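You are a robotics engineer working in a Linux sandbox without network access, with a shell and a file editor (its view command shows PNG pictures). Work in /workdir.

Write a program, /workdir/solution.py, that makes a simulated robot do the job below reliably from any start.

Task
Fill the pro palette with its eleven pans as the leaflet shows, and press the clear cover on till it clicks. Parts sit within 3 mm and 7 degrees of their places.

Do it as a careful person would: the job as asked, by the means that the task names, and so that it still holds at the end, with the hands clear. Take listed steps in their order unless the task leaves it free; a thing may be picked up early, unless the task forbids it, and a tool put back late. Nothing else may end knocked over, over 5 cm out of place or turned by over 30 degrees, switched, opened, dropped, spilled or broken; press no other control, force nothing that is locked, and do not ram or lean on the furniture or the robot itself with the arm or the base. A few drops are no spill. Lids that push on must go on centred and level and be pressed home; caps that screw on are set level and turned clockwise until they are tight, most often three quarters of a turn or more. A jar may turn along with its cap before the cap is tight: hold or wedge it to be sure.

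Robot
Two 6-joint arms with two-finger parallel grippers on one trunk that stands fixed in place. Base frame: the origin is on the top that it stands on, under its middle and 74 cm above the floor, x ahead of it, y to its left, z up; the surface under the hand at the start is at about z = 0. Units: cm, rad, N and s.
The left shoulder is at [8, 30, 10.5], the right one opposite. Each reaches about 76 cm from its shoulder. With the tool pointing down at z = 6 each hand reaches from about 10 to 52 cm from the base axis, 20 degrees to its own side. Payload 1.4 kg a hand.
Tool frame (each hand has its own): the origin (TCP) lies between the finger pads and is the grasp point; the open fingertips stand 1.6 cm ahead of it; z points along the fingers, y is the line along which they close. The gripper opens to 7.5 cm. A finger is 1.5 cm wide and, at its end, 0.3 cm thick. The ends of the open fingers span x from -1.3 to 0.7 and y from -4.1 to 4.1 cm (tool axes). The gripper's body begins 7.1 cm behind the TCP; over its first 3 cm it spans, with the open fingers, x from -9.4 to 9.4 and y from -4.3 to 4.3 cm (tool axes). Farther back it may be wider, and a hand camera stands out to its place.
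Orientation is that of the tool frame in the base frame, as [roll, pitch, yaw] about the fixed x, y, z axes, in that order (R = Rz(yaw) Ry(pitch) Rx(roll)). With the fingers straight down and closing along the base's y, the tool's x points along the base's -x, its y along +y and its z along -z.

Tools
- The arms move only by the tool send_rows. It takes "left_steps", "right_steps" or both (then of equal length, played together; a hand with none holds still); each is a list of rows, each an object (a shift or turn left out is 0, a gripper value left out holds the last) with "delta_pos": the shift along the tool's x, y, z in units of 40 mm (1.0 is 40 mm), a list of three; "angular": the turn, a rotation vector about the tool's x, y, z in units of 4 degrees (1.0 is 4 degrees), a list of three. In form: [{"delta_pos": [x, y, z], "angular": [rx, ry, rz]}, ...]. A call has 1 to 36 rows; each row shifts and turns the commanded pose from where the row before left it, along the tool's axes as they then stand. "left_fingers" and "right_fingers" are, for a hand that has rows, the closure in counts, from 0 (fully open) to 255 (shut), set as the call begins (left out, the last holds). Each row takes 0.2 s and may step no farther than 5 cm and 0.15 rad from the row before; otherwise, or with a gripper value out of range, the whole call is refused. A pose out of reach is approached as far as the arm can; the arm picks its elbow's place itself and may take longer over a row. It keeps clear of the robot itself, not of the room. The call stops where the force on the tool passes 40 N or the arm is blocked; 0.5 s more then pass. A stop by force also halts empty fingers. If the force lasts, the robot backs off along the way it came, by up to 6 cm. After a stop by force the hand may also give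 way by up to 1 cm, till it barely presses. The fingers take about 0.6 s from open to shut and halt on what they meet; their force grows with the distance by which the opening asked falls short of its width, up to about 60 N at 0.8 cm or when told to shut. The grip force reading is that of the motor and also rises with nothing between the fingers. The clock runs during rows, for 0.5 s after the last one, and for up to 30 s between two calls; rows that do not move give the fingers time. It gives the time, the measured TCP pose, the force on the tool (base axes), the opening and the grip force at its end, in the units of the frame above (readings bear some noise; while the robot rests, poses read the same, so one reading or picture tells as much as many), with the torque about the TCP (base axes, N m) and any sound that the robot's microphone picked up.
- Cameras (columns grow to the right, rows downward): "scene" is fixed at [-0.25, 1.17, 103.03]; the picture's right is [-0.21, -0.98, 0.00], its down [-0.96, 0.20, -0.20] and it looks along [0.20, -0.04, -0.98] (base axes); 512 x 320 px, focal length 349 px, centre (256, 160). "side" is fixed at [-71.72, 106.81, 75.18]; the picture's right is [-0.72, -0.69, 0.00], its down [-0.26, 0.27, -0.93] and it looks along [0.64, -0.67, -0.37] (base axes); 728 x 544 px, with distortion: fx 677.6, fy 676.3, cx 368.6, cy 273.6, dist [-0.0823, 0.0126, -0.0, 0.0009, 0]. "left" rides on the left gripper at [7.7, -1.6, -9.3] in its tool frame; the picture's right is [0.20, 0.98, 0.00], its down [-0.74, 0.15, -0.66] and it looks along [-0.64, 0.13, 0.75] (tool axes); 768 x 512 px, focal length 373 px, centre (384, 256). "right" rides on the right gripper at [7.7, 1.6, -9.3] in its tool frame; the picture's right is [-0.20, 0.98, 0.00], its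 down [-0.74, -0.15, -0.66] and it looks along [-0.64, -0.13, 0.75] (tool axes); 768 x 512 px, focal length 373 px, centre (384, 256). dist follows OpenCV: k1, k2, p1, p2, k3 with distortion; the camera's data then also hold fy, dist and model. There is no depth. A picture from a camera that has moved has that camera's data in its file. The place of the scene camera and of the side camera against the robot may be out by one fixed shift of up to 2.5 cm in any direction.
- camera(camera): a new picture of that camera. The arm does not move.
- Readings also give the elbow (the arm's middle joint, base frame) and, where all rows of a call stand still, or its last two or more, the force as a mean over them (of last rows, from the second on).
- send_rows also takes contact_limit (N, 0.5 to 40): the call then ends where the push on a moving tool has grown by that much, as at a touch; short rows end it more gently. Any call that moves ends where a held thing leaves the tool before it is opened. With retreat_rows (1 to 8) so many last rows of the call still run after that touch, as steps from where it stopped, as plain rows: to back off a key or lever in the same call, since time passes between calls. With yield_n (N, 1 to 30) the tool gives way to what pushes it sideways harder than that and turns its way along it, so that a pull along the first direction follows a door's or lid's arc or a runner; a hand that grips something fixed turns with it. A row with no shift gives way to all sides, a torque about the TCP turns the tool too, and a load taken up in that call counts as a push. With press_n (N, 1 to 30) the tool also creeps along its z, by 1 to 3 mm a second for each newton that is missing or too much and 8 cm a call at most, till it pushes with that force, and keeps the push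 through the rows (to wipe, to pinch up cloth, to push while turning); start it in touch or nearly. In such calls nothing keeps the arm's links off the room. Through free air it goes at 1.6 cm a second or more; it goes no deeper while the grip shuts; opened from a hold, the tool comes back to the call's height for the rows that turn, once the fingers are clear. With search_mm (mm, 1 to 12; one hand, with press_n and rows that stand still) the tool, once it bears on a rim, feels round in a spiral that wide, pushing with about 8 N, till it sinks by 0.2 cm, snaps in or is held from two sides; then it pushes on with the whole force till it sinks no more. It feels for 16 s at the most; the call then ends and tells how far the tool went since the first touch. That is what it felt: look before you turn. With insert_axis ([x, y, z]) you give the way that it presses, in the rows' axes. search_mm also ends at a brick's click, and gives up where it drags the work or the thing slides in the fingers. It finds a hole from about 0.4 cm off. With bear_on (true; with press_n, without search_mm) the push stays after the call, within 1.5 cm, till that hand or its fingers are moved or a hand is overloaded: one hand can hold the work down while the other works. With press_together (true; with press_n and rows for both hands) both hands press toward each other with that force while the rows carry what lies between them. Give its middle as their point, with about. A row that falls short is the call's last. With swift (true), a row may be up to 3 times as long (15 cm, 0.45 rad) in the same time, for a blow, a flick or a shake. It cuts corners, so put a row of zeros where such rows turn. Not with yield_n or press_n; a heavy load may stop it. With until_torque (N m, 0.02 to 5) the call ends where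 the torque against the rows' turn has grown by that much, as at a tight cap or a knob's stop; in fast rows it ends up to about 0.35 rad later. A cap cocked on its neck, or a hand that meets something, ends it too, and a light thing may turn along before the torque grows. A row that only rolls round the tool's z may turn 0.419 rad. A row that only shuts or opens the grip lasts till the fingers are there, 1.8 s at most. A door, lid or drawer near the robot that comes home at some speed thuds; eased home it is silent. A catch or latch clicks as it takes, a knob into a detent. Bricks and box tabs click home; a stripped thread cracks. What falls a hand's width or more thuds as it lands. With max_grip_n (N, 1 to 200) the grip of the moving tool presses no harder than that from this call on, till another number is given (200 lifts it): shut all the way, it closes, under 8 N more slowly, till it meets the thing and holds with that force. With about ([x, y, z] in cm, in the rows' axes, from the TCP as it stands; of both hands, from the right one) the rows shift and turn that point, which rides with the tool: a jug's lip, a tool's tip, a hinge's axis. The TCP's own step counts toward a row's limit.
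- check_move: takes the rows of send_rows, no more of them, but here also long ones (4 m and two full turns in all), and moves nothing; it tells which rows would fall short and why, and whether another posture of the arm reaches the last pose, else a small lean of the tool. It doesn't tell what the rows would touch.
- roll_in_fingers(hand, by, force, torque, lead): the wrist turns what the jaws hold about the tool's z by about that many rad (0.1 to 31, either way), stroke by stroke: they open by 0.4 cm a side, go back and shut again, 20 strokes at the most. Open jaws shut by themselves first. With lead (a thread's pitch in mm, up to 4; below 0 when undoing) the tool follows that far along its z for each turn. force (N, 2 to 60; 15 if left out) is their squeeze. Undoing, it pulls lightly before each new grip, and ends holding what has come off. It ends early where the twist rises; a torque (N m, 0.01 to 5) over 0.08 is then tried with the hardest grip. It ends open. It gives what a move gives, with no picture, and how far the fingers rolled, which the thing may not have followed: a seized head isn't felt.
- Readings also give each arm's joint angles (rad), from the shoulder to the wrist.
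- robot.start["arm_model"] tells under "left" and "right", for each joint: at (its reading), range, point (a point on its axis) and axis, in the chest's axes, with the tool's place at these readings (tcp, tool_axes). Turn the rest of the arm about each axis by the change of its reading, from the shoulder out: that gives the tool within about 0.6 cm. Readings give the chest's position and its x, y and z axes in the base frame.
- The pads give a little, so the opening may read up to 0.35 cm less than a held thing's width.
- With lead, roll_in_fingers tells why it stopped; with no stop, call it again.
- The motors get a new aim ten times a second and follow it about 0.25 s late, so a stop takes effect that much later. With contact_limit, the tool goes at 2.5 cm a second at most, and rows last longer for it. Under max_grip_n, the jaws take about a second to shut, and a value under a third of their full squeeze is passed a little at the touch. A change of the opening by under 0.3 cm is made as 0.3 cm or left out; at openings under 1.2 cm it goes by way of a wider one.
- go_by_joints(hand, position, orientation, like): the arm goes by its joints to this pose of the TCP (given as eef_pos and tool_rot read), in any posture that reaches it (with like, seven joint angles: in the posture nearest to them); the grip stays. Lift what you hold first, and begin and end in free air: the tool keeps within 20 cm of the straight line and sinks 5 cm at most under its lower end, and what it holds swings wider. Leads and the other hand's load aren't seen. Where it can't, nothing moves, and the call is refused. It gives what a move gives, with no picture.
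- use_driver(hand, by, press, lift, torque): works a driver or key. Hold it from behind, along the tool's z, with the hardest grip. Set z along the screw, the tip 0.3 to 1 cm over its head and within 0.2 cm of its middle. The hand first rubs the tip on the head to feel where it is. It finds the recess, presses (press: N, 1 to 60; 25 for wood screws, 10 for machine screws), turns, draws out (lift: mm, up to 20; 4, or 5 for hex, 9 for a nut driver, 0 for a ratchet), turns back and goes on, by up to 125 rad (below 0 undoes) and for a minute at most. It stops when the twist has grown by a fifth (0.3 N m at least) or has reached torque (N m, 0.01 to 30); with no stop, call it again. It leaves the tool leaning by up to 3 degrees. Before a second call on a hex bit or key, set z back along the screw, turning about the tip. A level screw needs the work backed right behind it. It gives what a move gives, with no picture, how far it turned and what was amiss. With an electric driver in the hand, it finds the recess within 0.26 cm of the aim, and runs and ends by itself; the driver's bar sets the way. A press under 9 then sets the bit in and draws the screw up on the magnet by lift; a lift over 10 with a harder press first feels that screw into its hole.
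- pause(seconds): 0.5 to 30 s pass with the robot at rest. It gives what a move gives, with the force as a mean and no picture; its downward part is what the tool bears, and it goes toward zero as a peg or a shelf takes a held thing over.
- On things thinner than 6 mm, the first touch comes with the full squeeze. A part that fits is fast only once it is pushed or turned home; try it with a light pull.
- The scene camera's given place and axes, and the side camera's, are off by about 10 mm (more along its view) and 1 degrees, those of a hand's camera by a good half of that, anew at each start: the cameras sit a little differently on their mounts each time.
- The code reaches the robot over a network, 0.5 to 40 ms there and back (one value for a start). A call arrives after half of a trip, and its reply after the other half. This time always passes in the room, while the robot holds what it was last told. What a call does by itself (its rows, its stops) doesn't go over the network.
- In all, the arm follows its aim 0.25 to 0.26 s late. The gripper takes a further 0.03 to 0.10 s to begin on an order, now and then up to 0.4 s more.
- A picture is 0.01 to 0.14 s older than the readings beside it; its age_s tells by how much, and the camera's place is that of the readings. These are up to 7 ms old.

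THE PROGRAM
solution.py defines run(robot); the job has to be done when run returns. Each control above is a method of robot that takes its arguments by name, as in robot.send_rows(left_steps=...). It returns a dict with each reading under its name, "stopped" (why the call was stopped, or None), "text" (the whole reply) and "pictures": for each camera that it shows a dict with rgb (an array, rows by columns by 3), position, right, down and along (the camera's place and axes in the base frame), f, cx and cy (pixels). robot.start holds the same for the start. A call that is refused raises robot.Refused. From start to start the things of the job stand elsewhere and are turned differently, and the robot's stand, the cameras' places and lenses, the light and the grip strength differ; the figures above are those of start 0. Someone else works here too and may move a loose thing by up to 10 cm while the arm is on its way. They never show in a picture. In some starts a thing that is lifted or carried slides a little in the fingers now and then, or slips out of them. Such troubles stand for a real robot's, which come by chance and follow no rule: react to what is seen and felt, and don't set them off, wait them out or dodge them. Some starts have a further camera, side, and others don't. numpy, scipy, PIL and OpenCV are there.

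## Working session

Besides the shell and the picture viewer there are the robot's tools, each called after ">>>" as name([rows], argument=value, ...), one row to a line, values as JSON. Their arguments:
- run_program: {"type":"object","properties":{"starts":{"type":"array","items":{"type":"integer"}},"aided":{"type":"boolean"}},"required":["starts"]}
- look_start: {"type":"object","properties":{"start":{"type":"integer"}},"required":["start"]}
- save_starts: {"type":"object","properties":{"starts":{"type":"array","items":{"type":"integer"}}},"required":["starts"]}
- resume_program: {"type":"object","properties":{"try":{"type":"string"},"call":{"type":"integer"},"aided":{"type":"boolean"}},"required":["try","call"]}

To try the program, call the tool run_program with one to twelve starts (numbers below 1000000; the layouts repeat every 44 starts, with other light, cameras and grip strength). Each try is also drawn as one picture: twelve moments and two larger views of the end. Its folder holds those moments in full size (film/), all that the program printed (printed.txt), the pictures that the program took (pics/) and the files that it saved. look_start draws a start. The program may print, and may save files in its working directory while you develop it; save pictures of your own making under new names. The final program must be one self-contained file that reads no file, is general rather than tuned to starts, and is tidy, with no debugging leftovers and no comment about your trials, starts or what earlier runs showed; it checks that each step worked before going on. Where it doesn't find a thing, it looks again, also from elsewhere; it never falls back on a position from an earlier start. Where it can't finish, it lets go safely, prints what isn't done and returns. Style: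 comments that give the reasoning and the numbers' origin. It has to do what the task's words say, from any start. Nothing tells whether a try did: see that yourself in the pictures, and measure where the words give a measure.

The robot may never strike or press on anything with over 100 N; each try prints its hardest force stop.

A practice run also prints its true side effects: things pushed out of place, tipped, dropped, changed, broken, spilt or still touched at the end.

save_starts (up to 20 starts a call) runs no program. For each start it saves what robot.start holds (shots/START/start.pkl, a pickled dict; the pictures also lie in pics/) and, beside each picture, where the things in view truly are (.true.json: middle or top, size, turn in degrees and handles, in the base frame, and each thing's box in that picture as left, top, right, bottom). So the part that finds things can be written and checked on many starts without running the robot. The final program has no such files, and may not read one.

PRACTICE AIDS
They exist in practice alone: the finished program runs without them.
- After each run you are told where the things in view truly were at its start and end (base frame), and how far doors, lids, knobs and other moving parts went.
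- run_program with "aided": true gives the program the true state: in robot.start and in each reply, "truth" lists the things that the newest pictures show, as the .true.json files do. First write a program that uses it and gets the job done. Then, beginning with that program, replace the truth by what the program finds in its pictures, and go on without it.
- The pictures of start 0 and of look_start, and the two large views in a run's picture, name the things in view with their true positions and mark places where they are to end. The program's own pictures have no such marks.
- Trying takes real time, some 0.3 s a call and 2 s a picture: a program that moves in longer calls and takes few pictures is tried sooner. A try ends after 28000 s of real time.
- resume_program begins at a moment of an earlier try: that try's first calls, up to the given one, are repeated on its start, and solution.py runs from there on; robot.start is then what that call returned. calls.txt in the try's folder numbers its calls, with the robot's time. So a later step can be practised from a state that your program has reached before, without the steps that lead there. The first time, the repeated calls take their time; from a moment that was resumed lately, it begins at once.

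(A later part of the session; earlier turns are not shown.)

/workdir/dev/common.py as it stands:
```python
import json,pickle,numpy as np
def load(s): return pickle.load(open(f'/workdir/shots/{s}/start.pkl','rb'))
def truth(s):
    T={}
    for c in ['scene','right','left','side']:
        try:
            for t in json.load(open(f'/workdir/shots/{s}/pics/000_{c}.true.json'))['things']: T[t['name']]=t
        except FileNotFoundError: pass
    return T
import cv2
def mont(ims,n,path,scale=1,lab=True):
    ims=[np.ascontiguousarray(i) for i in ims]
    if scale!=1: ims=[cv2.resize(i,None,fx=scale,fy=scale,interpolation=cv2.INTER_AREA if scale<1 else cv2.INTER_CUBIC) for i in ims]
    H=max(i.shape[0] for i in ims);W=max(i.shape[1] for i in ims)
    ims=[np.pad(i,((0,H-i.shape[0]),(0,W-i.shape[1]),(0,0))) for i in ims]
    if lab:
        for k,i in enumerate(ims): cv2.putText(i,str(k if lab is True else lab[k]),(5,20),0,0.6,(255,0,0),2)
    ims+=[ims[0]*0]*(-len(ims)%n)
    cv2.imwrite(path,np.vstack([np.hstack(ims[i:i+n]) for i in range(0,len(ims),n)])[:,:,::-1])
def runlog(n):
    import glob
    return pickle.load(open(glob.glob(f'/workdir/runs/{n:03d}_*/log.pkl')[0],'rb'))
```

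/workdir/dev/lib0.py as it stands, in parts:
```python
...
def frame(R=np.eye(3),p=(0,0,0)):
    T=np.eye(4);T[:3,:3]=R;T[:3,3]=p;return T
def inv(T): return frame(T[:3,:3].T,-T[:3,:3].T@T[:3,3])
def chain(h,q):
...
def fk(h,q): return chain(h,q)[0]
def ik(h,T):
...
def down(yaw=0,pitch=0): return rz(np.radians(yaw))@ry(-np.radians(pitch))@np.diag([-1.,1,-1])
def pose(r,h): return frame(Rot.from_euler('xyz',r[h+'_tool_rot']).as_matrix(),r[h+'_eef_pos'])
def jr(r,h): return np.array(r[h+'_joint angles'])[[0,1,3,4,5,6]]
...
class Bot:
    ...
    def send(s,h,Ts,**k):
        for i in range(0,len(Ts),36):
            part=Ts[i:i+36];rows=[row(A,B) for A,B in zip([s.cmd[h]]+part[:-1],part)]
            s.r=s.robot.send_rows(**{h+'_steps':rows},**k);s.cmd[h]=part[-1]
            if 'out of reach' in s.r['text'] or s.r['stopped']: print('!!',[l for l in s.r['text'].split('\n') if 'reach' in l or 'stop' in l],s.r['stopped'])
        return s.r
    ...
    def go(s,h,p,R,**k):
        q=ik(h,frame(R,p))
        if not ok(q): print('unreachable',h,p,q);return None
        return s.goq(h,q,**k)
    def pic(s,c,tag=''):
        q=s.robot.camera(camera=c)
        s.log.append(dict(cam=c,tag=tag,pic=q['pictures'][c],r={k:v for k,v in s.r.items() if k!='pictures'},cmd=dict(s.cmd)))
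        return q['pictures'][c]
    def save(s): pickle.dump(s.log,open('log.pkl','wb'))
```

View /workdir/dev/a.png

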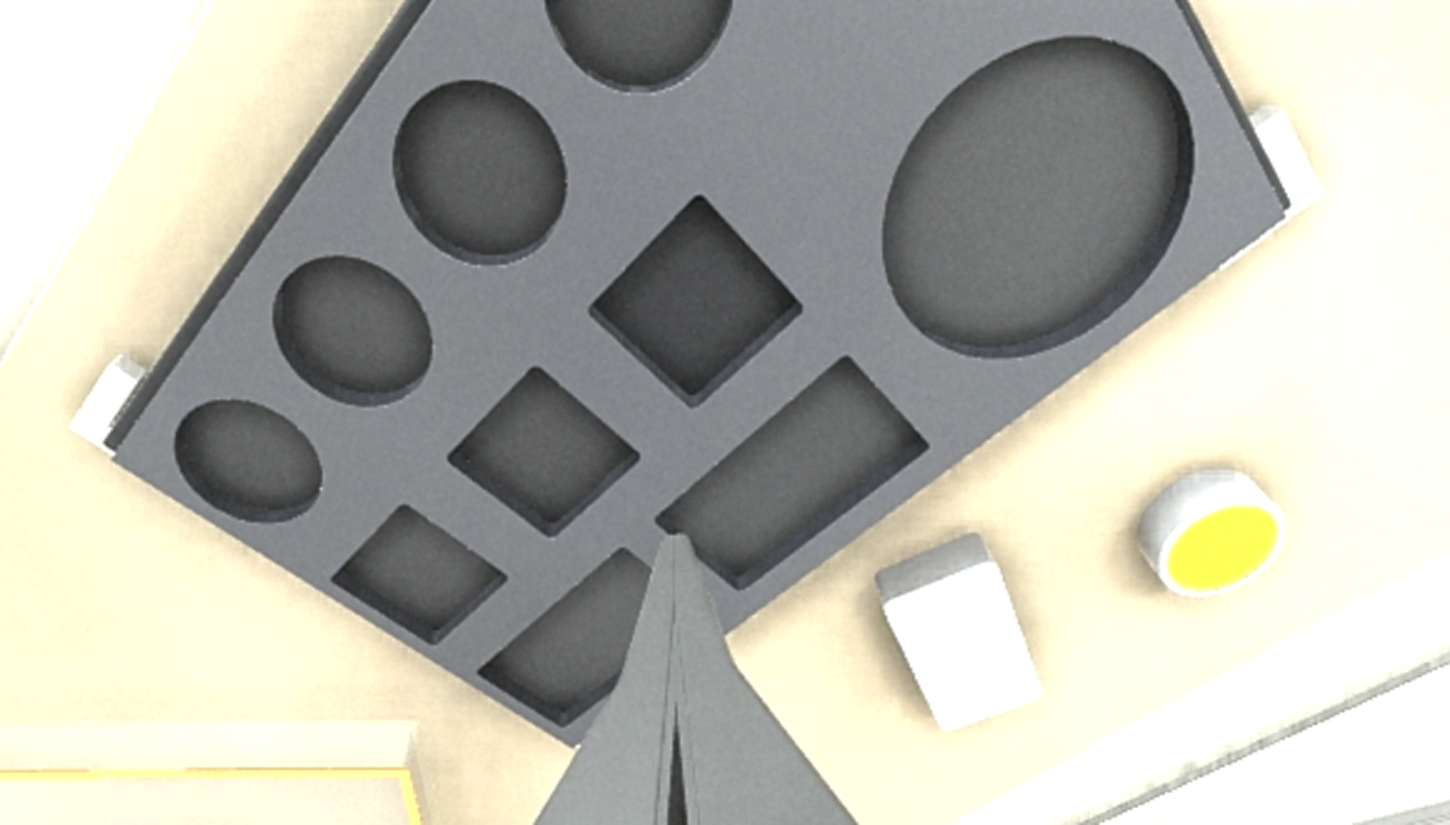

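View /workdir/dev/b.png

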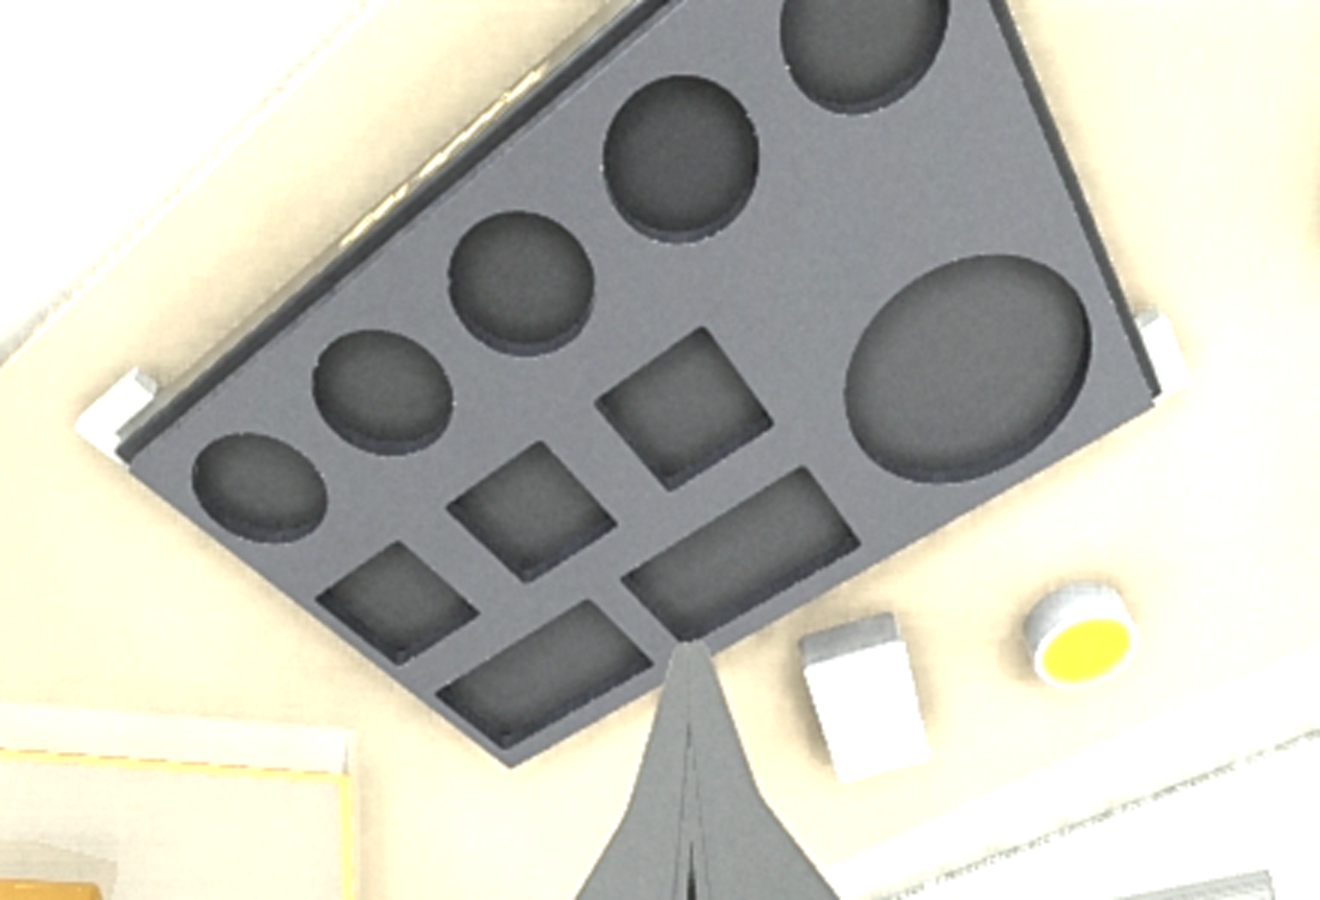

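```bash
cd /workdir/dev; python3 - <<'E'
from common import *
from lib0 import *
L=[l for l in runlog(6) if l['tag']=='pal']
im=L[9]['pic']['rgb']
px=np.array([[130,470],[511,768],[1155,405],[908.5,-189.2]])/3+[160,0]-0.5
W=np.array([[-6.4,-9.6],[6.4,-9.6],[6.4,9.6],[-6.4,9.6]])
H=cv2.getPerspectiveTransform(px.astype('f4'),W.astype('f4'))
def m(*p): return cv2.perspectiveTransform((np.array(p,float)/3+[160,0]-0.5)[None],H)[0]
for n,c in dict(orange=[(316,598),(400,540),(480,613),(400,666)],pink=[(447,507),(542,440),(618,523),(527,583)],red=[(595,403),(705,325),(775,423),(670,492)],high=[(436,693),(588,599),(655,663),(504,749)],cont=[(621,578),(806,465),(862,543),(686,644)]).items():
    q=m(*c);print(n,q.mean(0),q.max(0)-q.min(0))
for c in [[(192,480),(240,432),(328,497),(275,543),(215,522),(300,453)],[(313,385),(375,329),(453,400),(392,455),(335,435),(432,350)],[(448,280),(520,210),(595,285),(525,356),(470,335),(575,232)],[(603,165),(682,74),(759,155),(680,242),(625,218),(740,100)],[(846,390),(1000,253),(1091,340),(940,483),(880,300),(1050,435)]]:
    q=m(*c);A=np.c_[2*q,np.ones(len(q))];s=np.linalg.lstsq(A,(q**2).sum(1),rcond=None)[0];print(s[:2],2*np.sqrt(s[2]+s[0]**2+s[1]**2))
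K=np.array([[373,0,383.5],[0,373,255.5],[0,0,1.]])
ok_,rv,tv=cv2.solvePnP(np.c_[W,np.zeros(4)],px,K,None,flags=cv2.SOLVEPNP_IPPE)
R=cv2.Rodrigues(rv)[0];p=L[9]['pic']
print(-R.T@tv.ravel()+[26.6,-20.5,2.8],p['position'],R,np.array([p['right'],p['down'],p['along']]),sep='\n')
E
```

```text
orange [ 0.033 -7.762] [2.918 2.894]
pink [ 0.024 -3.362] [2.864 2.873]
red [0.034 1.012] [2.893 2.914]
high [ 4.239 -6.545] [2.867 5.348]
cont [ 4.229 -0.189] [2.846 5.334]
[-4.316 -7.793] 2.9429033370138753
[-4.303 -3.894] 2.9684393172965224
[-4.311 -0.018] 2.9730601280817948
[-4.315  3.87 ] 2.9243572560130007
[3.064 6.402] 5.437470689375351
[ 14.553 -13.73   25.078]
[ 15.52 -13.81  24.77]
[[ 0.57   0.818  0.082]
 [ 0.513 -0.432  0.742]
 [ 0.642 -0.381 -0.665]]
[[ 0.547  0.837  0.031]
 [ 0.55  -0.387  0.74 ]
 [ 0.631 -0.388 -0.672]]
```

```bash
cd /workdir/dev; cat > vis0.py <<'E'
import cv2, numpy as np
from lib0 import *
F=373.0;C=np.array([383.5,255.5])
def camT(p): 
    return frame(Rot.from_matrix(np.array([p['right'],p['down'],p['along']]).T).as_matrix(),p['position'])
def app(T,P): return P@T[:3,:3].T+T[:3,3]
def proj(Pc): return Pc[...,:2]/Pc[...,2:]*F+C
def expm(d): return frame(Rot.from_rotvec(d[3:]).as_matrix(),d[:3])
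def logm(T): return np.r_[T[:3,3],Rot.from_matrix(T[:3,:3]).as_rotvec()]
def samp(img,xy): return cv2.remap(img,xy[...,0].astype('f4'),xy[...,1].astype('f4'),cv2.INTER_CUBIC,borderMode=cv2.BORDER_REPLICATE)
def circle(c,r,n,z=0):
    a=(np.arange(n)+.5)*2*np.pi/n;N=np.c_[np.cos(a),np.sin(a),0*a];return np.r_[c,z]+r*N,N
def rect(c,hx,hy,ds,z=0,skip=0.2):
    P=[];N=[]
    for n,h,l in (((1,0),hx,hy),((0,1),hy,hx),((-1,0),hx,hy),((0,-1),hy,hx)):
        n=np.r_[n,0.];t=np.array([-n[1],n[0],0]);s=np.linspace(-1,1,ds if isinstance(ds,int) else max(2,int(2*(l-skip)/ds)+1))*(l-skip)
        P.append(np.r_[c,z]+n*h+s[:,None]*t);N.append(np.tile(n,(len(s),1)))
    return np.vstack(P),np.vstack(N)
def pix_normals(T,P,N,Tn=None):
    if Tn is None: Tn=np.c_[-N[:,1],N[:,0],0*N[:,0]]
    u=proj(app(T,P));t=proj(app(T,P+0.01*Tn))-u;o=proj(app(T,P+0.01*N))-u
    n=np.c_[t[:,1],-t[:,0]];n/=np.linalg.norm(n,axis=1)[:,None];n*=np.sign((n*o).sum(1))[:,None]
    return u,n
def search(g,u,n,k,pol=1):
    s=np.arange(-k-1,k+1.01,0.5);t=np.c_[-n[:,1],n[:,0]]
    pr=sum(samp(g,u[:,None]+s[None,:,None]*n[:,None]+a*t[:,None]) for a in (-1.5,0,1.5))/3
    d=(pr[:,2:]-pr[:,:-2])*np.reshape(pol,(-1,1));s=s[1:-1]
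    pk=(d[:,1:-1]>=d[:,:-2])&(d[:,1:-1]>=d[:,2:])
    sc=np.where(pk,d[:,1:-1]*np.exp(-.5*(s[1:-1]/k)**2),0);i=sc.argmax(1)+1;r=np.arange(len(u))
    a,b,c=d[r,i-1],d[r,i],d[r,i+1]
    off=s[i]+0.25*(a-c)/np.minimum(a-2*b+c,-1e-6)
    return off,np.where(sc.max(1)>0,b,0)
def draw(rgb,pts,sc=2,gain=1.0,cols=None,crop=None):
    im=cv2.resize(np.clip(rgb*gain,0,255).astype('u1'),None,fx=sc,fy=sc,interpolation=cv2.INTER_CUBIC)
    for k,p in enumerate(pts):
        for x,y in p:
            if abs(x)<3000 and abs(y)<3000: cv2.circle(im,(int(((x+.5)*sc-.5)*16),int(((y+.5)*sc-.5)*16)),10,(cols or [(255,0,0),(0,255,0),(0,128,255),(255,255,0),(255,0,255),(0,255,255)])[k%6],-1,cv2.LINE_AA,4)
    if crop is not None: im=im[int(crop[1]*sc):int(crop[3]*sc),int(crop[0]*sc):int(crop[2]*sc)]
    return im
E
cat > ba1.py <<'E'
from vis0 import *
from common import *
from scipy.optimize import least_squares
L=[l for l in runlog(6) if l['tag']=='pal']
# geometry vector
names=['hx','hy','ledge']+[f'{w}{k}' for w in range(11) for k in 'xyab']
g0=np.array([6.4,9.6,-0.6]+[-4.3,-7.8,1.47,0, -4.3,-3.9,1.47,0, -4.3,0,1.47,0, -4.3,3.9,1.47,0, -4.3,7.8,1.47,0, 3.05,6.4,2.7,0,
  0,-7.8,1.45,1.45, 0,-3.4,1.45,1.45, 0,1.0,1.45,1.45, 4.25,-6.55,1.45,2.67, 4.25,-0.2,1.45,2.67])
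def model(g):
    P=[];N=[];K=[]
    for w in range(11):
        x,y,a,b=g[3+4*w:7+4*w]
        p,n=circle((x,y),a,32) if w<6 else rect((x,y),a,b,8,skip=.3)
        P.append(p);N.append(n);K+=[w]*len(p)
    for k,(hx,hy,z,sk) in enumerate([(g[0],g[1],0,.4),(6.6,9.8,g[2],.5),(6.6,9.8,-2.0,2.2)]):
        p,n=rect((0,0),hx,hy,24,z,sk);P.append(p);N.append(n);K+=[11+k]*len(p)
    return np.vstack(P),np.vstack(N),np.array(K)
def visible(T,P,N,K,g):
    c=inv(T)[:3,3];ok_=np.ones(len(P),bool)
    h=np.where(np.abs(N[:,0])>0,0,1);cn=N@c
    ang=[(np.array(hh)[h]-cn)/(c[2]-z) for hh,z in (((g[0],g[1]),0),((6.6,9.8),g[2]),((6.6,9.8),-2.0))]
    ang=np.array(ang);best=ang.argmax(0)
    o=K>=11;ok_[o]=best[o]==K[o]-11
    u=proj(app(T,P));ok_&=(u[:,0]>5)&(u[:,0]<762)&(u[:,1]>5)&(u[:,1]<506)
    ok_&=~((u[:,1]>205)&(np.abs(u[:,0]-390)<14+(u[:,1]-205)*0.65))
    return ok_
def coarse(G,T,g):
    P,N,K=model(g);v=visible(T,P,N,K,g);P,N=P[v],N[v];u,n=pix_normals(T,P,N)
    lg=np.log(cv2.GaussianBlur(G,(0,0),2)+10);gx=cv2.Sobel(lg,cv2.CV_32F,1,0)/8;gy=cv2.Sobel(lg,cv2.CV_32F,0,1)/8
    best=(-1,None)
    for rot in np.radians(np.arange(-6,7,2)):
      for dz in (-1,0,1):
        T1=expm(np.array([0,0,dz,0,0,0]))@T@expm(np.array([0,0,0,0,0,rot]));u,n=pix_normals(T1,P,N)
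        sh=np.stack(np.meshgrid(np.arange(-42,43,3),np.arange(-42,43,3)),-1).reshape(-1,2)
        q=np.clip(np.round(u[None]+sh[:,None]).astype(int),0,[767,511])
        s=np.clip(gx[q[...,1],q[...,0]]*n[:,0]+gy[q[...,1],q[...,0]]*n[:,1],-.04,.04).mean(1)
        if s.max()>best[0]:
            d=sh[s.argmax()];best=(s.max(),expm(np.array([0,0,0,-d[1]/F*.8,d[0]/F*.9,0]))@T1)
    return best[1]
def fit(G,T,g,ks=(12,8,6,4,3,2,2)):
    P0,N0,K0=model(g)
    for k in ks:
        v=visible(T,P0,N0,K0,g);P,N=P0[v],N0[v]
        u,n=pix_normals(T,P,N);off,st=search(G,u,n,k);good=st>2;tgt=u+off[:,None]*n
        f=lambda d:((proj(app(T@expm(d),P))-tgt)*n).sum(1)[good]
        r=least_squares(f,np.zeros(6),loss='cauchy',f_scale=k/5);T=T@expm(r.x)
    return T,np.flatnonzero(v)[good],tgt[good],n[good],r.fun
if __name__=='__main__':
    g=g0.copy();Gs=[cv2.GaussianBlur(l['pic']['rgb'].mean(2).astype('f4'),(0,0),.6) for l in L]
    Ts=[coarse(G,inv(camT(l['pic']))@frame(p=(26.6,-20.5,2.8)),g) for l,G in zip(L,Gs)]
    for it in range(4):
        obs=[fit(G,T,g,(12,8,6,4,3,2,2) if it==0 else (3,2)) for G,T in zip(Gs,Ts)];Ts=[o[0] for o in obs]
        print([round(1.48*np.median(np.abs(o[4])),2) for o in obs])
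        def f(x):
            P=model(x[:len(g)])[0]
            return np.concatenate([((proj(app(o[0]@expm(x[len(g)+6*i:][:6]),P[o[1]]))-o[2])*o[3]).sum(1) for i,o in enumerate(obs)]+[(x[:len(g)]-g0)*.1])
        r=least_squares(f,np.r_[g,np.zeros(6*len(L))],loss='cauchy',f_scale=.3,max_nfev=8);g=r.x[:len(g)]
        Ts=[T@expm(r.x[len(g)+6*i:][:6]) for i,T in enumerate(Ts)]
    print(g[:3]);print(g[3:].reshape(-1,4))
    pickle.dump((g,Ts),open('ba1.pkl','wb'))
    P,N,K=model(g)
    mont([draw(L[i]['pic']['rgb'],[proj(app(Ts[i],P[visible(Ts[i],P,N,K,g)]))],1.4,2.0,crop=(110,0,660,300)) for i in (0,3,5,9,14,20)],2,'a.png')
    for l,T in zip(L,Ts):
        Tc=frame(p=(26.6,-20.5,2.8))@inv(T);D=Tc@inv(camT(l['pic']))
        print(jr(l['r'],'right'),Tc[:3,3]-l['pic']['position'],np.degrees(logm(D)[3:]))
E
time python3 ba1.py
```

```text
[np.float64(0.51), np.float64(0.46), np.float64(0.41), np.float64(0.5), np.float64(0.71), np.float64(0.63), np.float64(0.44), np.float64(0.34), np.float64(0.49), np.float64(0.36), np.float64(0.38), np.float64(0.42), np.float64(0.35), np.float64(0.52), np.float64(0.56), np.float64(0.42), np.float64(0.51), np.float64(0.46), np.float64(0.46), np.float64(0.55), np.float64(0.5), np.float64(0.49)]
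[np.float64(0.22), np.float64(0.12), np.float64(0.13), np.float64(0.14), np.float64(0.19), np.float64(0.25), np.float64(0.12), np.float64(0.11), np.float64(0.14), np.float64(0.11), np.float64(0.17), np.float64(0.16), np.float64(0.15), np.float64(0.13), np.float64(0.1), np.float64(0.14), np.float64(0.15), np.float64(0.1), np.float64(0.12), np.float64(0.13), np.float64(0.21), np.float64(0.16)]
[np.float64(0.16), np.float64(0.1), np.float64(0.09), np.float64(0.1), np.float64(0.14), np.float64(0.19), np.float64(0.08), np.float64(0.1), np.float64(0.1), np.float64(0.08), np.float64(0.14), np.float64(0.11), np.float64(0.1), np.float64(0.1), np.float64(0.09), np.float64(0.09), np.float64(0.12), np.float64(0.09), np.float64(0.08), np.float64(0.1), np.float64(0.19), np.float64(0.12)]
[np.float64(0.15), np.float64(0.09), np.float64(0.1), np.float64(0.1), np.float64(0.14), np.float64(0.17), np.float64(0.09), np.float64(0.1), np.float64(0.09), np.float64(0.08), np.float64(0.12), np.float64(0.1), np.float64(0.09), np.float64(0.11), np.float64(0.08), np.float64(0.09), np.float64(0.11), np.float64(0.09), np.float64(0.08), np.float64(0.1), np.float64(0.17), np.float64(0.11)]
[ 6.348  9.531 -0.962]
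[[-4.198 -7.667  1.448  0.   ]
 [-4.199 -3.84   1.45   0.   ]
 [-4.199 -0.009  1.45  -0.   ]
 [-4.199  3.823  1.451 -0.   ]
 [-4.199  7.655  1.453  0.   ]
 [ 3.064  6.344  2.658 -0.   ]
 [ 0.04  -7.671  1.453  1.454]
 [ 0.039 -3.337  1.452  1.455]
 [ 0.038  0.999  1.452  1.455]
 [ 4.174 -6.465  1.452  2.666]
 [ 4.172 -0.214  1.451  2.665]]
[ 0.693 -0.066  1.925  1.312  1.649 -1.04 ] [-0.792  0.109 -0.22 ] [ 1.441 -2.025 -2.468]
[ 0.586 -0.066  1.878  1.356  1.595 -0.857] [-0.619  0.128 -0.255] [ 0.939 -2.063 -1.933]
[ 0.518 -0.155  1.909  1.361  1.758  1.438] [-0.426  0.324  0.338] [ 2.224 -1.542 -1.855]
[ 0.456 -0.227  2.079  1.119  1.691  0.55 ] [-0.476  0.388 -0.071] [ 1.625 -1.374 -2.479]
[0.407 0.206 1.67  1.419 1.569 0.127] [-0.491  0.33  -0.471] [ 0.651 -2.261 -2.493]
[ 0.389 -0.188  1.934  1.381  1.41  -1.388] [-0.69  -0.029  0.033] [ 0.522 -1.855 -2.686]
[ 0.332 -0.155  1.937  1.328  1.618  1.218] [-0.415  0.182  0.236] [ 1.656 -1.698 -1.904]
[ 0.613 -0.229  1.922  1.377  1.772  1.229] [-0.369  0.395  0.264] [ 2.471 -1.258 -2.485]
[ 0.304 -0.26   2.018  1.295  1.335 -1.154] [-0.699  0.039 -0.006] [ 0.315 -1.59  -2.776]
[ 0.503 -0.208  1.838  1.428  1.66   0.871] [-0.51   0.194  0.074] [ 1.874 -1.35  -1.896]
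[ 0.766 -0.054  1.887  1.384  1.703 -1.   ] [-0.864 -0.059 -0.249] [ 1.712 -1.869 -2.909]
[ 0.593 -0.108  1.887  1.382  1.593 -1.012] [-0.665  0.082 -0.164] [ 0.886 -1.885 -2.255]
[ 0.229 -0.312  1.962  1.372  1.347 -1.147] [-0.588 -0.058  0.01 ] [ 0.221 -1.759 -2.468]
[ 0.405 -0.206  2.087  1.094  1.693  0.689] [-0.373  0.2    0.04 ] [ 1.832 -1.462 -2.176]
[ 0.257 -0.038  1.943  1.251  1.562  0.798] [-0.381  0.151 -0.071] [ 0.983 -1.83  -2.148]
[ 0.583  0.126  1.758  1.389  1.618 -0.379] [-0.737  0.205 -0.474] [ 1.236 -2.059 -3.028]
[ 0.154 -0.066  1.932  1.332  1.494  1.147] [-0.309  0.048  0.097] [ 0.847 -1.61  -1.974]
[ 0.374 -0.152  1.99   1.262  1.658  1.124] [-0.249  0.213  0.223] [ 1.905 -1.434 -2.612]
[ 0.384 -0.211  1.855  1.461  1.47  -1.1  ] [-0.733 -0.028 -0.088] [ 0.539 -1.856 -3.039]
[ 0.367 -0.066  1.979  1.152  1.587  0.36 ] [-0.52   0.211 -0.128] [ 1.331 -1.413 -1.86 ]
[ 0.756 -0.068  2.012  1.234  1.663 -1.112] [-0.817 -0.027 -0.262] [ 1.776 -1.949 -2.984]
[ 0.614  0.168  1.73   1.4    1.655 -0.442] [-0.657  0.135 -0.461] [ 1.231 -2.221 -1.826]
real	0m16.934s
user	0m20.737s
sys	0m0.523s
```

View /workdir/dev/a.png

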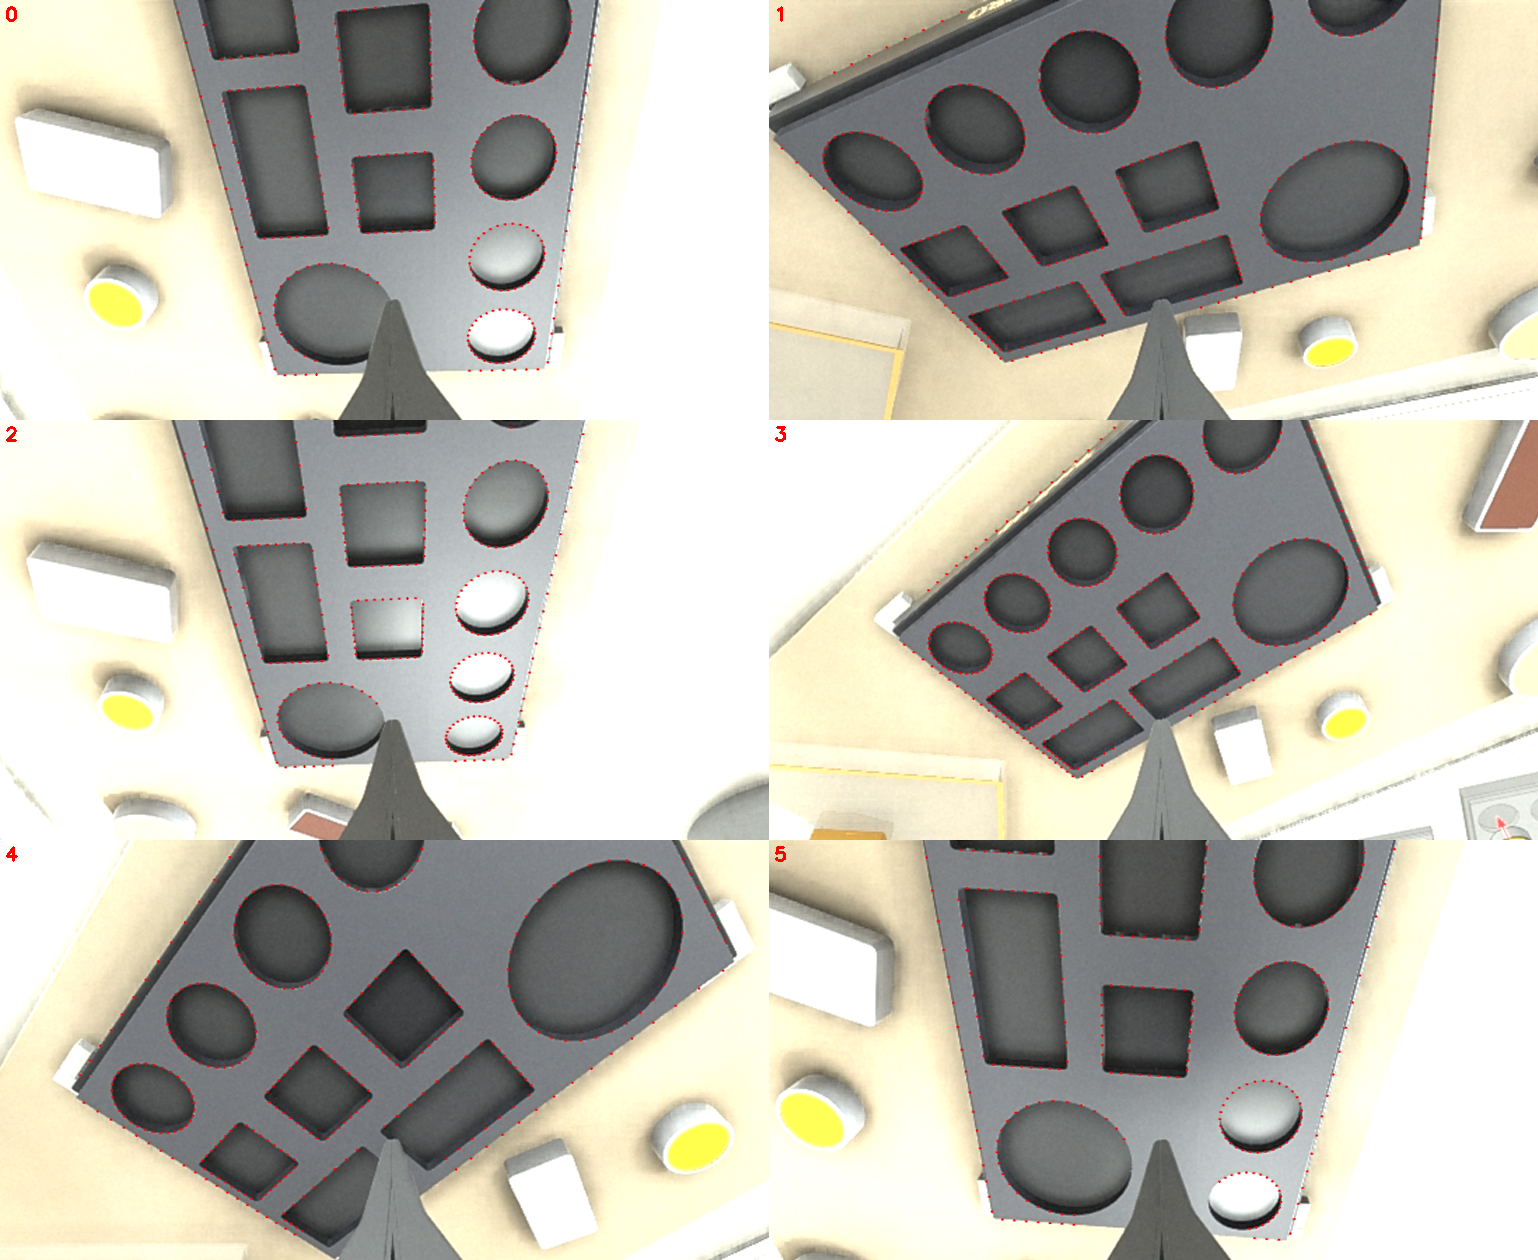

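```bash
cd /workdir/dev; cat > ba2.py <<'E'
from ba1 import *
g,Ts=pickle.load(open('ba1.pkl','rb'))
g=np.array([6.3,9.5,-0.95]+[-4.2,-7.6,1.44,0, -4.2,-3.8,1.44,0, -4.2,0,1.44,0, -4.2,3.8,1.44,0, -4.2,7.6,1.44,0, 3.0,6.3,2.64,0,
  0,-7.6,1.44,1.44, 0,-3.3,1.44,1.44, 0,1.0,1.44,1.44, 4.1,-6.4,1.44,2.64, 4.1,-0.2,1.44,2.64])
Gs=[cv2.GaussianBlur(l['pic']['rgb'].mean(2).astype('f4'),(0,0),.6) for l in L]
obs=[fit(G,T,g,(5,3,2,2)) for G,T in zip(Gs,Ts)];Ts=[o[0] for o in obs]
print([round(float(1.48*np.median(np.abs(o[4]))),2) for o in obs])
P,N,K=model(g)
res={}
for o in obs:
    T=o[0];sc=np.linalg.norm(proj(app(T,P[o[1]]+.01*N[o[1]]))-proj(app(T,P[o[1]])),axis=1)*100
    for i,r,s in zip(o[1],o[4],sc): res.setdefault((K[i],tuple(N[i,:2].round().astype(int).tolist()) if K[i]>5 else 0),[]).append(-r/s)
for k in sorted(res,key=str): print(k,len(res[k]),np.median(res[k]).round(3))
pickle.dump((g,Ts),open('ba2.pkl','wb'))
E
python3 ba2.py; cat > kf.py <<'E'
from vis0 import *
from common import *
from scipy.optimize import least_squares
L=[l for l in runlog(6) if l['tag']=='pal'];g,Ts=pickle.load(open('ba2.pkl','rb'))
h='right'
Q=np.array([(ik(h,pose(l['r'],h))+jr(l['r'],h))/2 for l in L]);Qc=np.array([ik(h,l['cmd'][h]) for l in L])
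M=np.mean([logm(inv(pose(l['r'],h))@camT(l['pic'])) for l in L],0);M=expm(M);print(M)
Tc=[frame(p=(26.6,-20.5,2.8))@inv(T) for T in Ts]
def grav(q):
    T,pts,ax=chain(h,q)
    ms=[(1.5,(pts[1]+pts[2])/2,1),(1.0,(pts[2]+pts[3])/2,2),(.45,(pts[3]+pts[4])/2,3),(.4,pts[4],4),(.8,T[:3,3]-T[:3,2]*10-T[:3,0]*4,5)]
    return np.array([sum(np.cross(c-pts[j],[0,0,-9.81*m])@ax[j]/100 for m,c,k in ms if k>=j) for j in range(6)])
G=np.array([grav(q) for q in Q]);D=np.sign(Q-np.vstack([Q[0],Q[:-1]]))
def f(x,use):
    out=[]
    for q,gq,d,qc,T in zip(Q,G,D,Qc,Tc):
        E=logm(inv(T)@expm(np.r_[x[24:27],0,0,0])@fk(h,q+x[:6]+use[0]*x[12:18]*gq+use[1]*x[18:24]*d+use[2]*x[27:33]*(qc-q))@M@expm(x[6:12]))
        out+=list(E[:3]/.03)+list(E[3:]/.002)
    return np.r_[out,x[:6]/.05,x[6:9]/.6,x[9:12]/.012,x[12:18]/.02,x[18:24]/.02,x[24:27]/.05,x[27:33]/1]
for use in ((0,0,0),(1,0,0),(0,1,0),(1,1,0),(1,0,1),(1,1,1)):
    r=least_squares(f,np.zeros(33),args=(use,));e=r.fun[:6*len(L)].reshape(-1,6)*[.03,.03,.03,.002,.002,.002]
    print(use,'rms',e.std(0)[:3],np.degrees(e.std(0)[3:]));x=r.x
    print('  off',np.degrees(x[:6]),'cam',x[6:9],np.degrees(x[9:12]),'\n  comp',np.degrees(x[12:18]),'back',np.degrees(x[18:24]),x[24:27],x[27:])
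print(np.c_[Qc-Q,D])
E
python3 kf.py
```

```text
[0.18, 0.15, 0.14, 0.13, 0.23, 0.18, 0.14, 0.14, 0.17, 0.15, 0.15, 0.12, 0.15, 0.16, 0.14, 0.16, 0.14, 0.13, 0.11, 0.16, 0.16, 0.17]
(np.int64(0), 0) 354 -0.003
(np.int64(1), 0) 612 -0.001
(np.int64(10), (-1, 0)) 175 -0.003
(np.int64(10), (0, -1)) 148 0.006
(np.int64(10), (0, 1)) 175 0.003
(np.int64(10), (1, 0)) 157 0.005
(np.int64(11), (-1, 0)) 19 0.004
(np.int64(11), (0, -1)) 230 -0.044
(np.int64(11), (0, 1)) 209 -0.025
(np.int64(11), (1, 0)) 408 -0.035
(np.int64(12), (-1, 0)) 238 -0.004
(np.int64(12), (0, 1)) 30 0.012
(np.int64(13), (-1, 0)) 53 -0.016
(np.int64(13), (0, 1)) 13 -0.053
(np.int64(2), 0) 655 -0.001
(np.int64(3), 0) 548 0.0
(np.int64(4), 0) 335 0.002
(np.int64(5), 0) 534 -0.004
(np.int64(6), (-1, 0)) 96 -0.001
(np.int64(6), (0, -1)) 86 0.009
(np.int64(6), (0, 1)) 142 -0.0
(np.int64(6), (1, 0)) 106 0.002
(np.int64(7), (-1, 0)) 175 -0.001
(np.int64(7), (0, -1)) 162 0.005
(np.int64(7), (0, 1)) 176 0.002
(np.int64(7), (1, 0)) 171 0.002
(np.int64(8), (-1, 0)) 176 -0.001
(np.int64(8), (0, -1)) 172 0.003
(np.int64(8), (0, 1)) 176 0.004
(np.int64(8), (1, 0)) 176 0.003
(np.int64(9), (-1, 0)) 112 -0.003
(np.int64(9), (0, -1)) 79 0.009
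(np.int64(9), (0, 1)) 137 0.0
(np.int64(9), (1, 0)) 102 0.004
[[-0.204 -0.738 -0.643  7.746]
 [ 0.979 -0.154 -0.133  1.581]
 [-0.001 -0.657  0.754 -9.317]
 [ 0.     0.     0.     1.   ]]
(0, 0, 0) rms [0.05  0.06  0.077] [0.23  0.192 0.277]
  off [-0.002 -0.944  0.78  -2.262 -0.507  2.223] cam [-0.23   0.111 -0.067] [ 0.455 -0.442 -0.128] 
  comp [ 0. -0.  0.  0.  0. -0.] back [ 0.  0.  0.  0. -0. -0.] [-0.642 -0.142 -0.097] [0. 0. 0. 0. 0. 0.]
(1, 0, 0) rms [0.045 0.053 0.053] [0.157 0.191 0.271]
  off [ 0.045 -1.613  6.777 -2.383 -0.416  2.268] cam [-0.223  0.124 -0.064] [ 0.458 -0.408 -0.098] 
  comp [ 0.     0.022 -0.999  1.907  2.67  -0.046] back [ 0.  0.  0. -0. -0.  0.] [-0.405 -0.041 -0.009] [0. 0. 0. 0. 0. 0.]
(0, 1, 0) rms [0.042 0.049 0.052] [0.173 0.131 0.113]
  off [-0.004 -1.015  0.976 -2.32  -0.512  2.241] cam [-0.229  0.129 -0.083] [ 0.344 -0.421 -0.109] 
  comp [ 0.  0. -0.  0. -0.  0.] back [-0.143  0.032 -0.042 -0.128 -0.238 -0.211] [-0.571 -0.127 -0.083] [0. 0. 0. 0. 0. 0.]
(1, 1, 0) rms [0.033 0.05  0.043] [0.136 0.119 0.111]
  off [-0.018 -1.375  6.254 -2.492 -0.447  2.228] cam [-0.22   0.167 -0.119] [ 0.394 -0.396 -0.091] 
  comp [ 0.     0.002 -0.902  1.569  1.384 -0.06 ] back [-0.129  0.013 -0.012 -0.053 -0.166 -0.199] [-0.439 -0.052 -0.038] [0. 0. 0. 0. 0. 0.]
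(1, 0, 1) rms [0.027 0.047 0.044] [0.143 0.13  0.079]
  off [-0.021 -1.525  5.422 -2.424 -0.472  2.236] cam [-0.219  0.143 -0.111] [ 0.351 -0.387 -0.084] 
  comp [ 0.     0.032 -0.749  1.51   1.06  -0.073] back [-0. -0. -0. -0. -0. -0.] [-0.415 -0.059 -0.036] [-0.358 -0.031 -0.039 -0.071 -0.213 -0.122]
(1, 1, 1) rms [0.028 0.046 0.042] [0.136 0.118 0.086]
  off [-0.001 -1.444  5.743 -2.478 -0.467  2.263] cam [-0.22   0.154 -0.127] [ 0.358 -0.39  -0.084] 
  comp [-0.     0.012 -0.802  1.544  0.963 -0.071] back [ 0.009  0.076  0.044 -0.029 -0.071 -0.066] [-0.409 -0.067 -0.035] [-0.377 -0.097 -0.085 -0.037 -0.143 -0.094]
[[-0.01  -0.019  0.013  0.011 -0.015 -0.044  0.     0.     0.     0.     0.     0.   ]
 [-0.009 -0.017 -0.015  0.013 -0.016  0.026 -1.     1.    -1.     1.    -1.     1.   ]
 [-0.004 -0.015  0.012  0.011  0.011  0.039 -1.    -1.     1.     1.     1.     1.   ]
 [-0.01  -0.014  0.014 -0.022 -0.013 -0.046 -1.    -1.     1.    -1.    -1.    -1.   ]
 [-0.006  0.015 -0.019  0.029 -0.016 -0.026 -1.     1.    -1.     1.    -1.    -1.   ]
 [-0.012 -0.013  0.012 -0.009 -0.018 -0.039 -1.    -1.     1.    -1.    -1.    -1.   ]
 [-0.006  0.013  0.01  -0.011  0.011  0.037 -1.     1.     1.    -1.     1.     1.   ]
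 [ 0.007 -0.007 -0.018  0.016  0.024 -0.01   1.    -1.    -1.     1.     1.     1.   ]
 [-0.011 -0.006  0.009 -0.012 -0.021 -0.049 -1.    -1.     1.    -1.    -1.    -1.   ]
 [ 0.004  0.011 -0.019  0.012  0.013  0.041  1.     1.    -1.     1.     1.     1.   ]
 [ 0.005  0.012  0.008 -0.009  0.014 -0.035  1.     1.     1.    -1.     1.    -1.   ]
 [-0.012 -0.013 -0.009  0.005 -0.019 -0.014 -1.    -1.    -1.    -1.    -1.    -1.   ]
 [-0.01  -0.001  0.008  0.005 -0.034 -0.026 -1.    -1.     1.    -1.    -1.    -1.   ]
 [ 0.009  0.009  0.014 -0.013  0.016  0.032  1.     1.     1.    -1.     1.     1.   ]
 [-0.006  0.015 -0.02   0.014 -0.015  0.012 -1.     1.    -1.     1.    -1.     1.   ]
 [ 0.007  0.02  -0.023  0.011  0.013 -0.032  1.     1.    -1.     1.     1.    -1.   ]
 [-0.008 -0.018  0.013 -0.011 -0.017  0.028 -1.    -1.     1.    -1.    -1.     1.   ]
 [ 0.006 -0.007  0.003 -0.009  0.025 -0.014  1.    -1.     1.    -1.     1.    -1.   ]
 [ 0.001 -0.008 -0.02   0.012 -0.012 -0.039  1.    -1.    -1.     1.    -1.    -1.   ]
 [-0.004  0.018  0.008 -0.015  0.011  0.036 -1.     1.     1.    -1.     1.     1.   ]
 [-0.    -0.008  0.007  0.01   0.011 -0.038  1.    -1.     1.     1.     1.    -1.   ]
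 [-0.009  0.013 -0.017  0.015 -0.01   0.03  -1.     1.    -1.     1.    -1.     1.   ]]
```

```bash
cd /workdir/dev; cat > e2.py <<'E'
def run(robot):
    b=Bot(robot)
    b.send('right',[b.cmd['right']]*3,right_fingers=60)
    b.go('right',[33,-6,9],down(0,0)); b.pic('right','x')
    for p,R in (([27,13,13],down(-80,30)),([31,10,14],down(-90,20)),([33,7,14],down(-90,20)),([29,6,13],down(-100,25))):
        if b.go('left',p,R): b.pic('left','finger')
    b.go('left',[33,20,14],down(-60,20))
    b.go('left',[36,30,15],down(0,15))
    b.send('right',[b.cmd['right']]*3,right_fingers=0)
    for p,R in (([33,-4,5.5],down(54,0)),([33,-4,5.5],down(0,0)),([42,-16,5.5],down(0,0)),([41,-21,5.5],down(-17,0)),([44,-4,5.5],down(30,5)),([25,1,5.5],down(60,0)),([23,8,5.5],down(70,0))):
        if b.go('right',p,R): b.pic('right','pan')
    b.go('right',[30,-20,11],down(0,0))
    for p,R in (([32,-46,12],down(0,0)),([31,-49,12],down(-46,0)),([33,-42,12],down(44,0)),([27,-52,13],down(-90,0)),([28,-45,7.5],down(-46,0)),([28,-45,7.5],down(44,0)),([28,-45,7],down(-20,25)),([23,-52,13],down(-130,0))):
        if b.go('right',p,R): b.pic('right','cover')
    b.save()
E
cat lib0.py e2.py > ../solution.py
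```

```text
(no output)
```

>>> run_program(starts=[0], aided=true)

```text
start 0: the program ran to its end; ended at 52 s after 45 calls; force stops 0; side effects: none; picture: runs/007_start0/film.png
truly, at the start (base frame, cm): face powder pan middle [42.9, -3.7, 1.5], turned 77.0 degrees; contour pan middle [30.9, -3.7, 1.5], turned 144.0 degrees; highlighter pan middle [38.2, -20.9, 1.5], turned -17.0 degrees; red lip pan middle [15.5, 11.1, 0.7], turned -119.0 degrees; pink lip pan middle [44.6, -31.3, 1.5], turned -70.0 degrees; orange lip pan middle [23.5, -0.8, 1.5], turned -67.0 degrees; teal shadow pan middle [36.6, 16.5, 0.7], turned 113.0 degrees; purple shadow pan middle [55.7, 4.2, 0.7], turned -41.0 degrees; green shadow pan middle [21.3, 5.7, 1.5], turned 70.0 degrees; blue shadow pan middle [27.4, 13.9, 0.7], turned 90.0 degrees; yellow shadow pan middle [39.7, -14.9, 1.5], turned 11.0 degrees; palette cover middle [27.7, -45.2, 2.5], turned -136.0 degrees; beige work board middle [31.6, -20.5, 0.7], turned -90.0 degrees; pro palette middle [26.6, -20.5, 1.8], turned -90.0 degrees; palette leaflet middle [59.2, -23.4, 13.3], turned -93.0 degrees; guide ring middle [34.6, 22.8, -32.2], turned -90.0 degrees
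truly, at the end (base frame, cm): face powder pan middle [42.9, -3.7, 1.5], turned 77.0 degrees; contour pan middle [30.9, -3.7, 1.5], turned 144.0 degrees; highlighter pan middle [38.2, -20.9, 1.5], turned -17.0 degrees; red lip pan middle [15.5, 11.1, 0.7], turned -119.0 degrees; pink lip pan middle [44.6, -31.3, 1.5], turned -70.0 degrees; orange lip pan middle [23.5, -0.8, 1.5], turned -67.0 degrees; teal shadow pan middle [36.6, 16.5, 0.7], turned 113.0 degrees; purple shadow pan middle [55.7, 4.2, 0.7], turned -41.0 degrees; green shadow pan middle [21.3, 5.7, 1.5], turned 70.0 degrees; blue shadow pan middle [27.4, 13.9, 0.7], turned 90.0 degrees; yellow shadow pan middle [39.7, -14.9, 1.5], turned 11.0 degrees; palette cover middle [27.7, -45.2, 2.5], turned -136.0 degrees; pro palette middle [26.6, -20.5, 1.8], turned -90.0 degrees; beige work board middle [31.6, -20.5, 0.7], turned -90.0 degrees
```

```bash
cd /workdir/dev; python3 - <<'E'
from common import *
L=runlog(7)
mont([l['pic']['rgb'] for l in L if l['tag']=='finger'],2,'a.png')
mont([l['pic']['rgb'][:300] for l in L if l['tag']=='pan'],2,'b.png')
mont([l['pic']['rgb'][:380] for l in L if l['tag']=='cover'],2,'c.png')
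E
```

```text
(no output)
```

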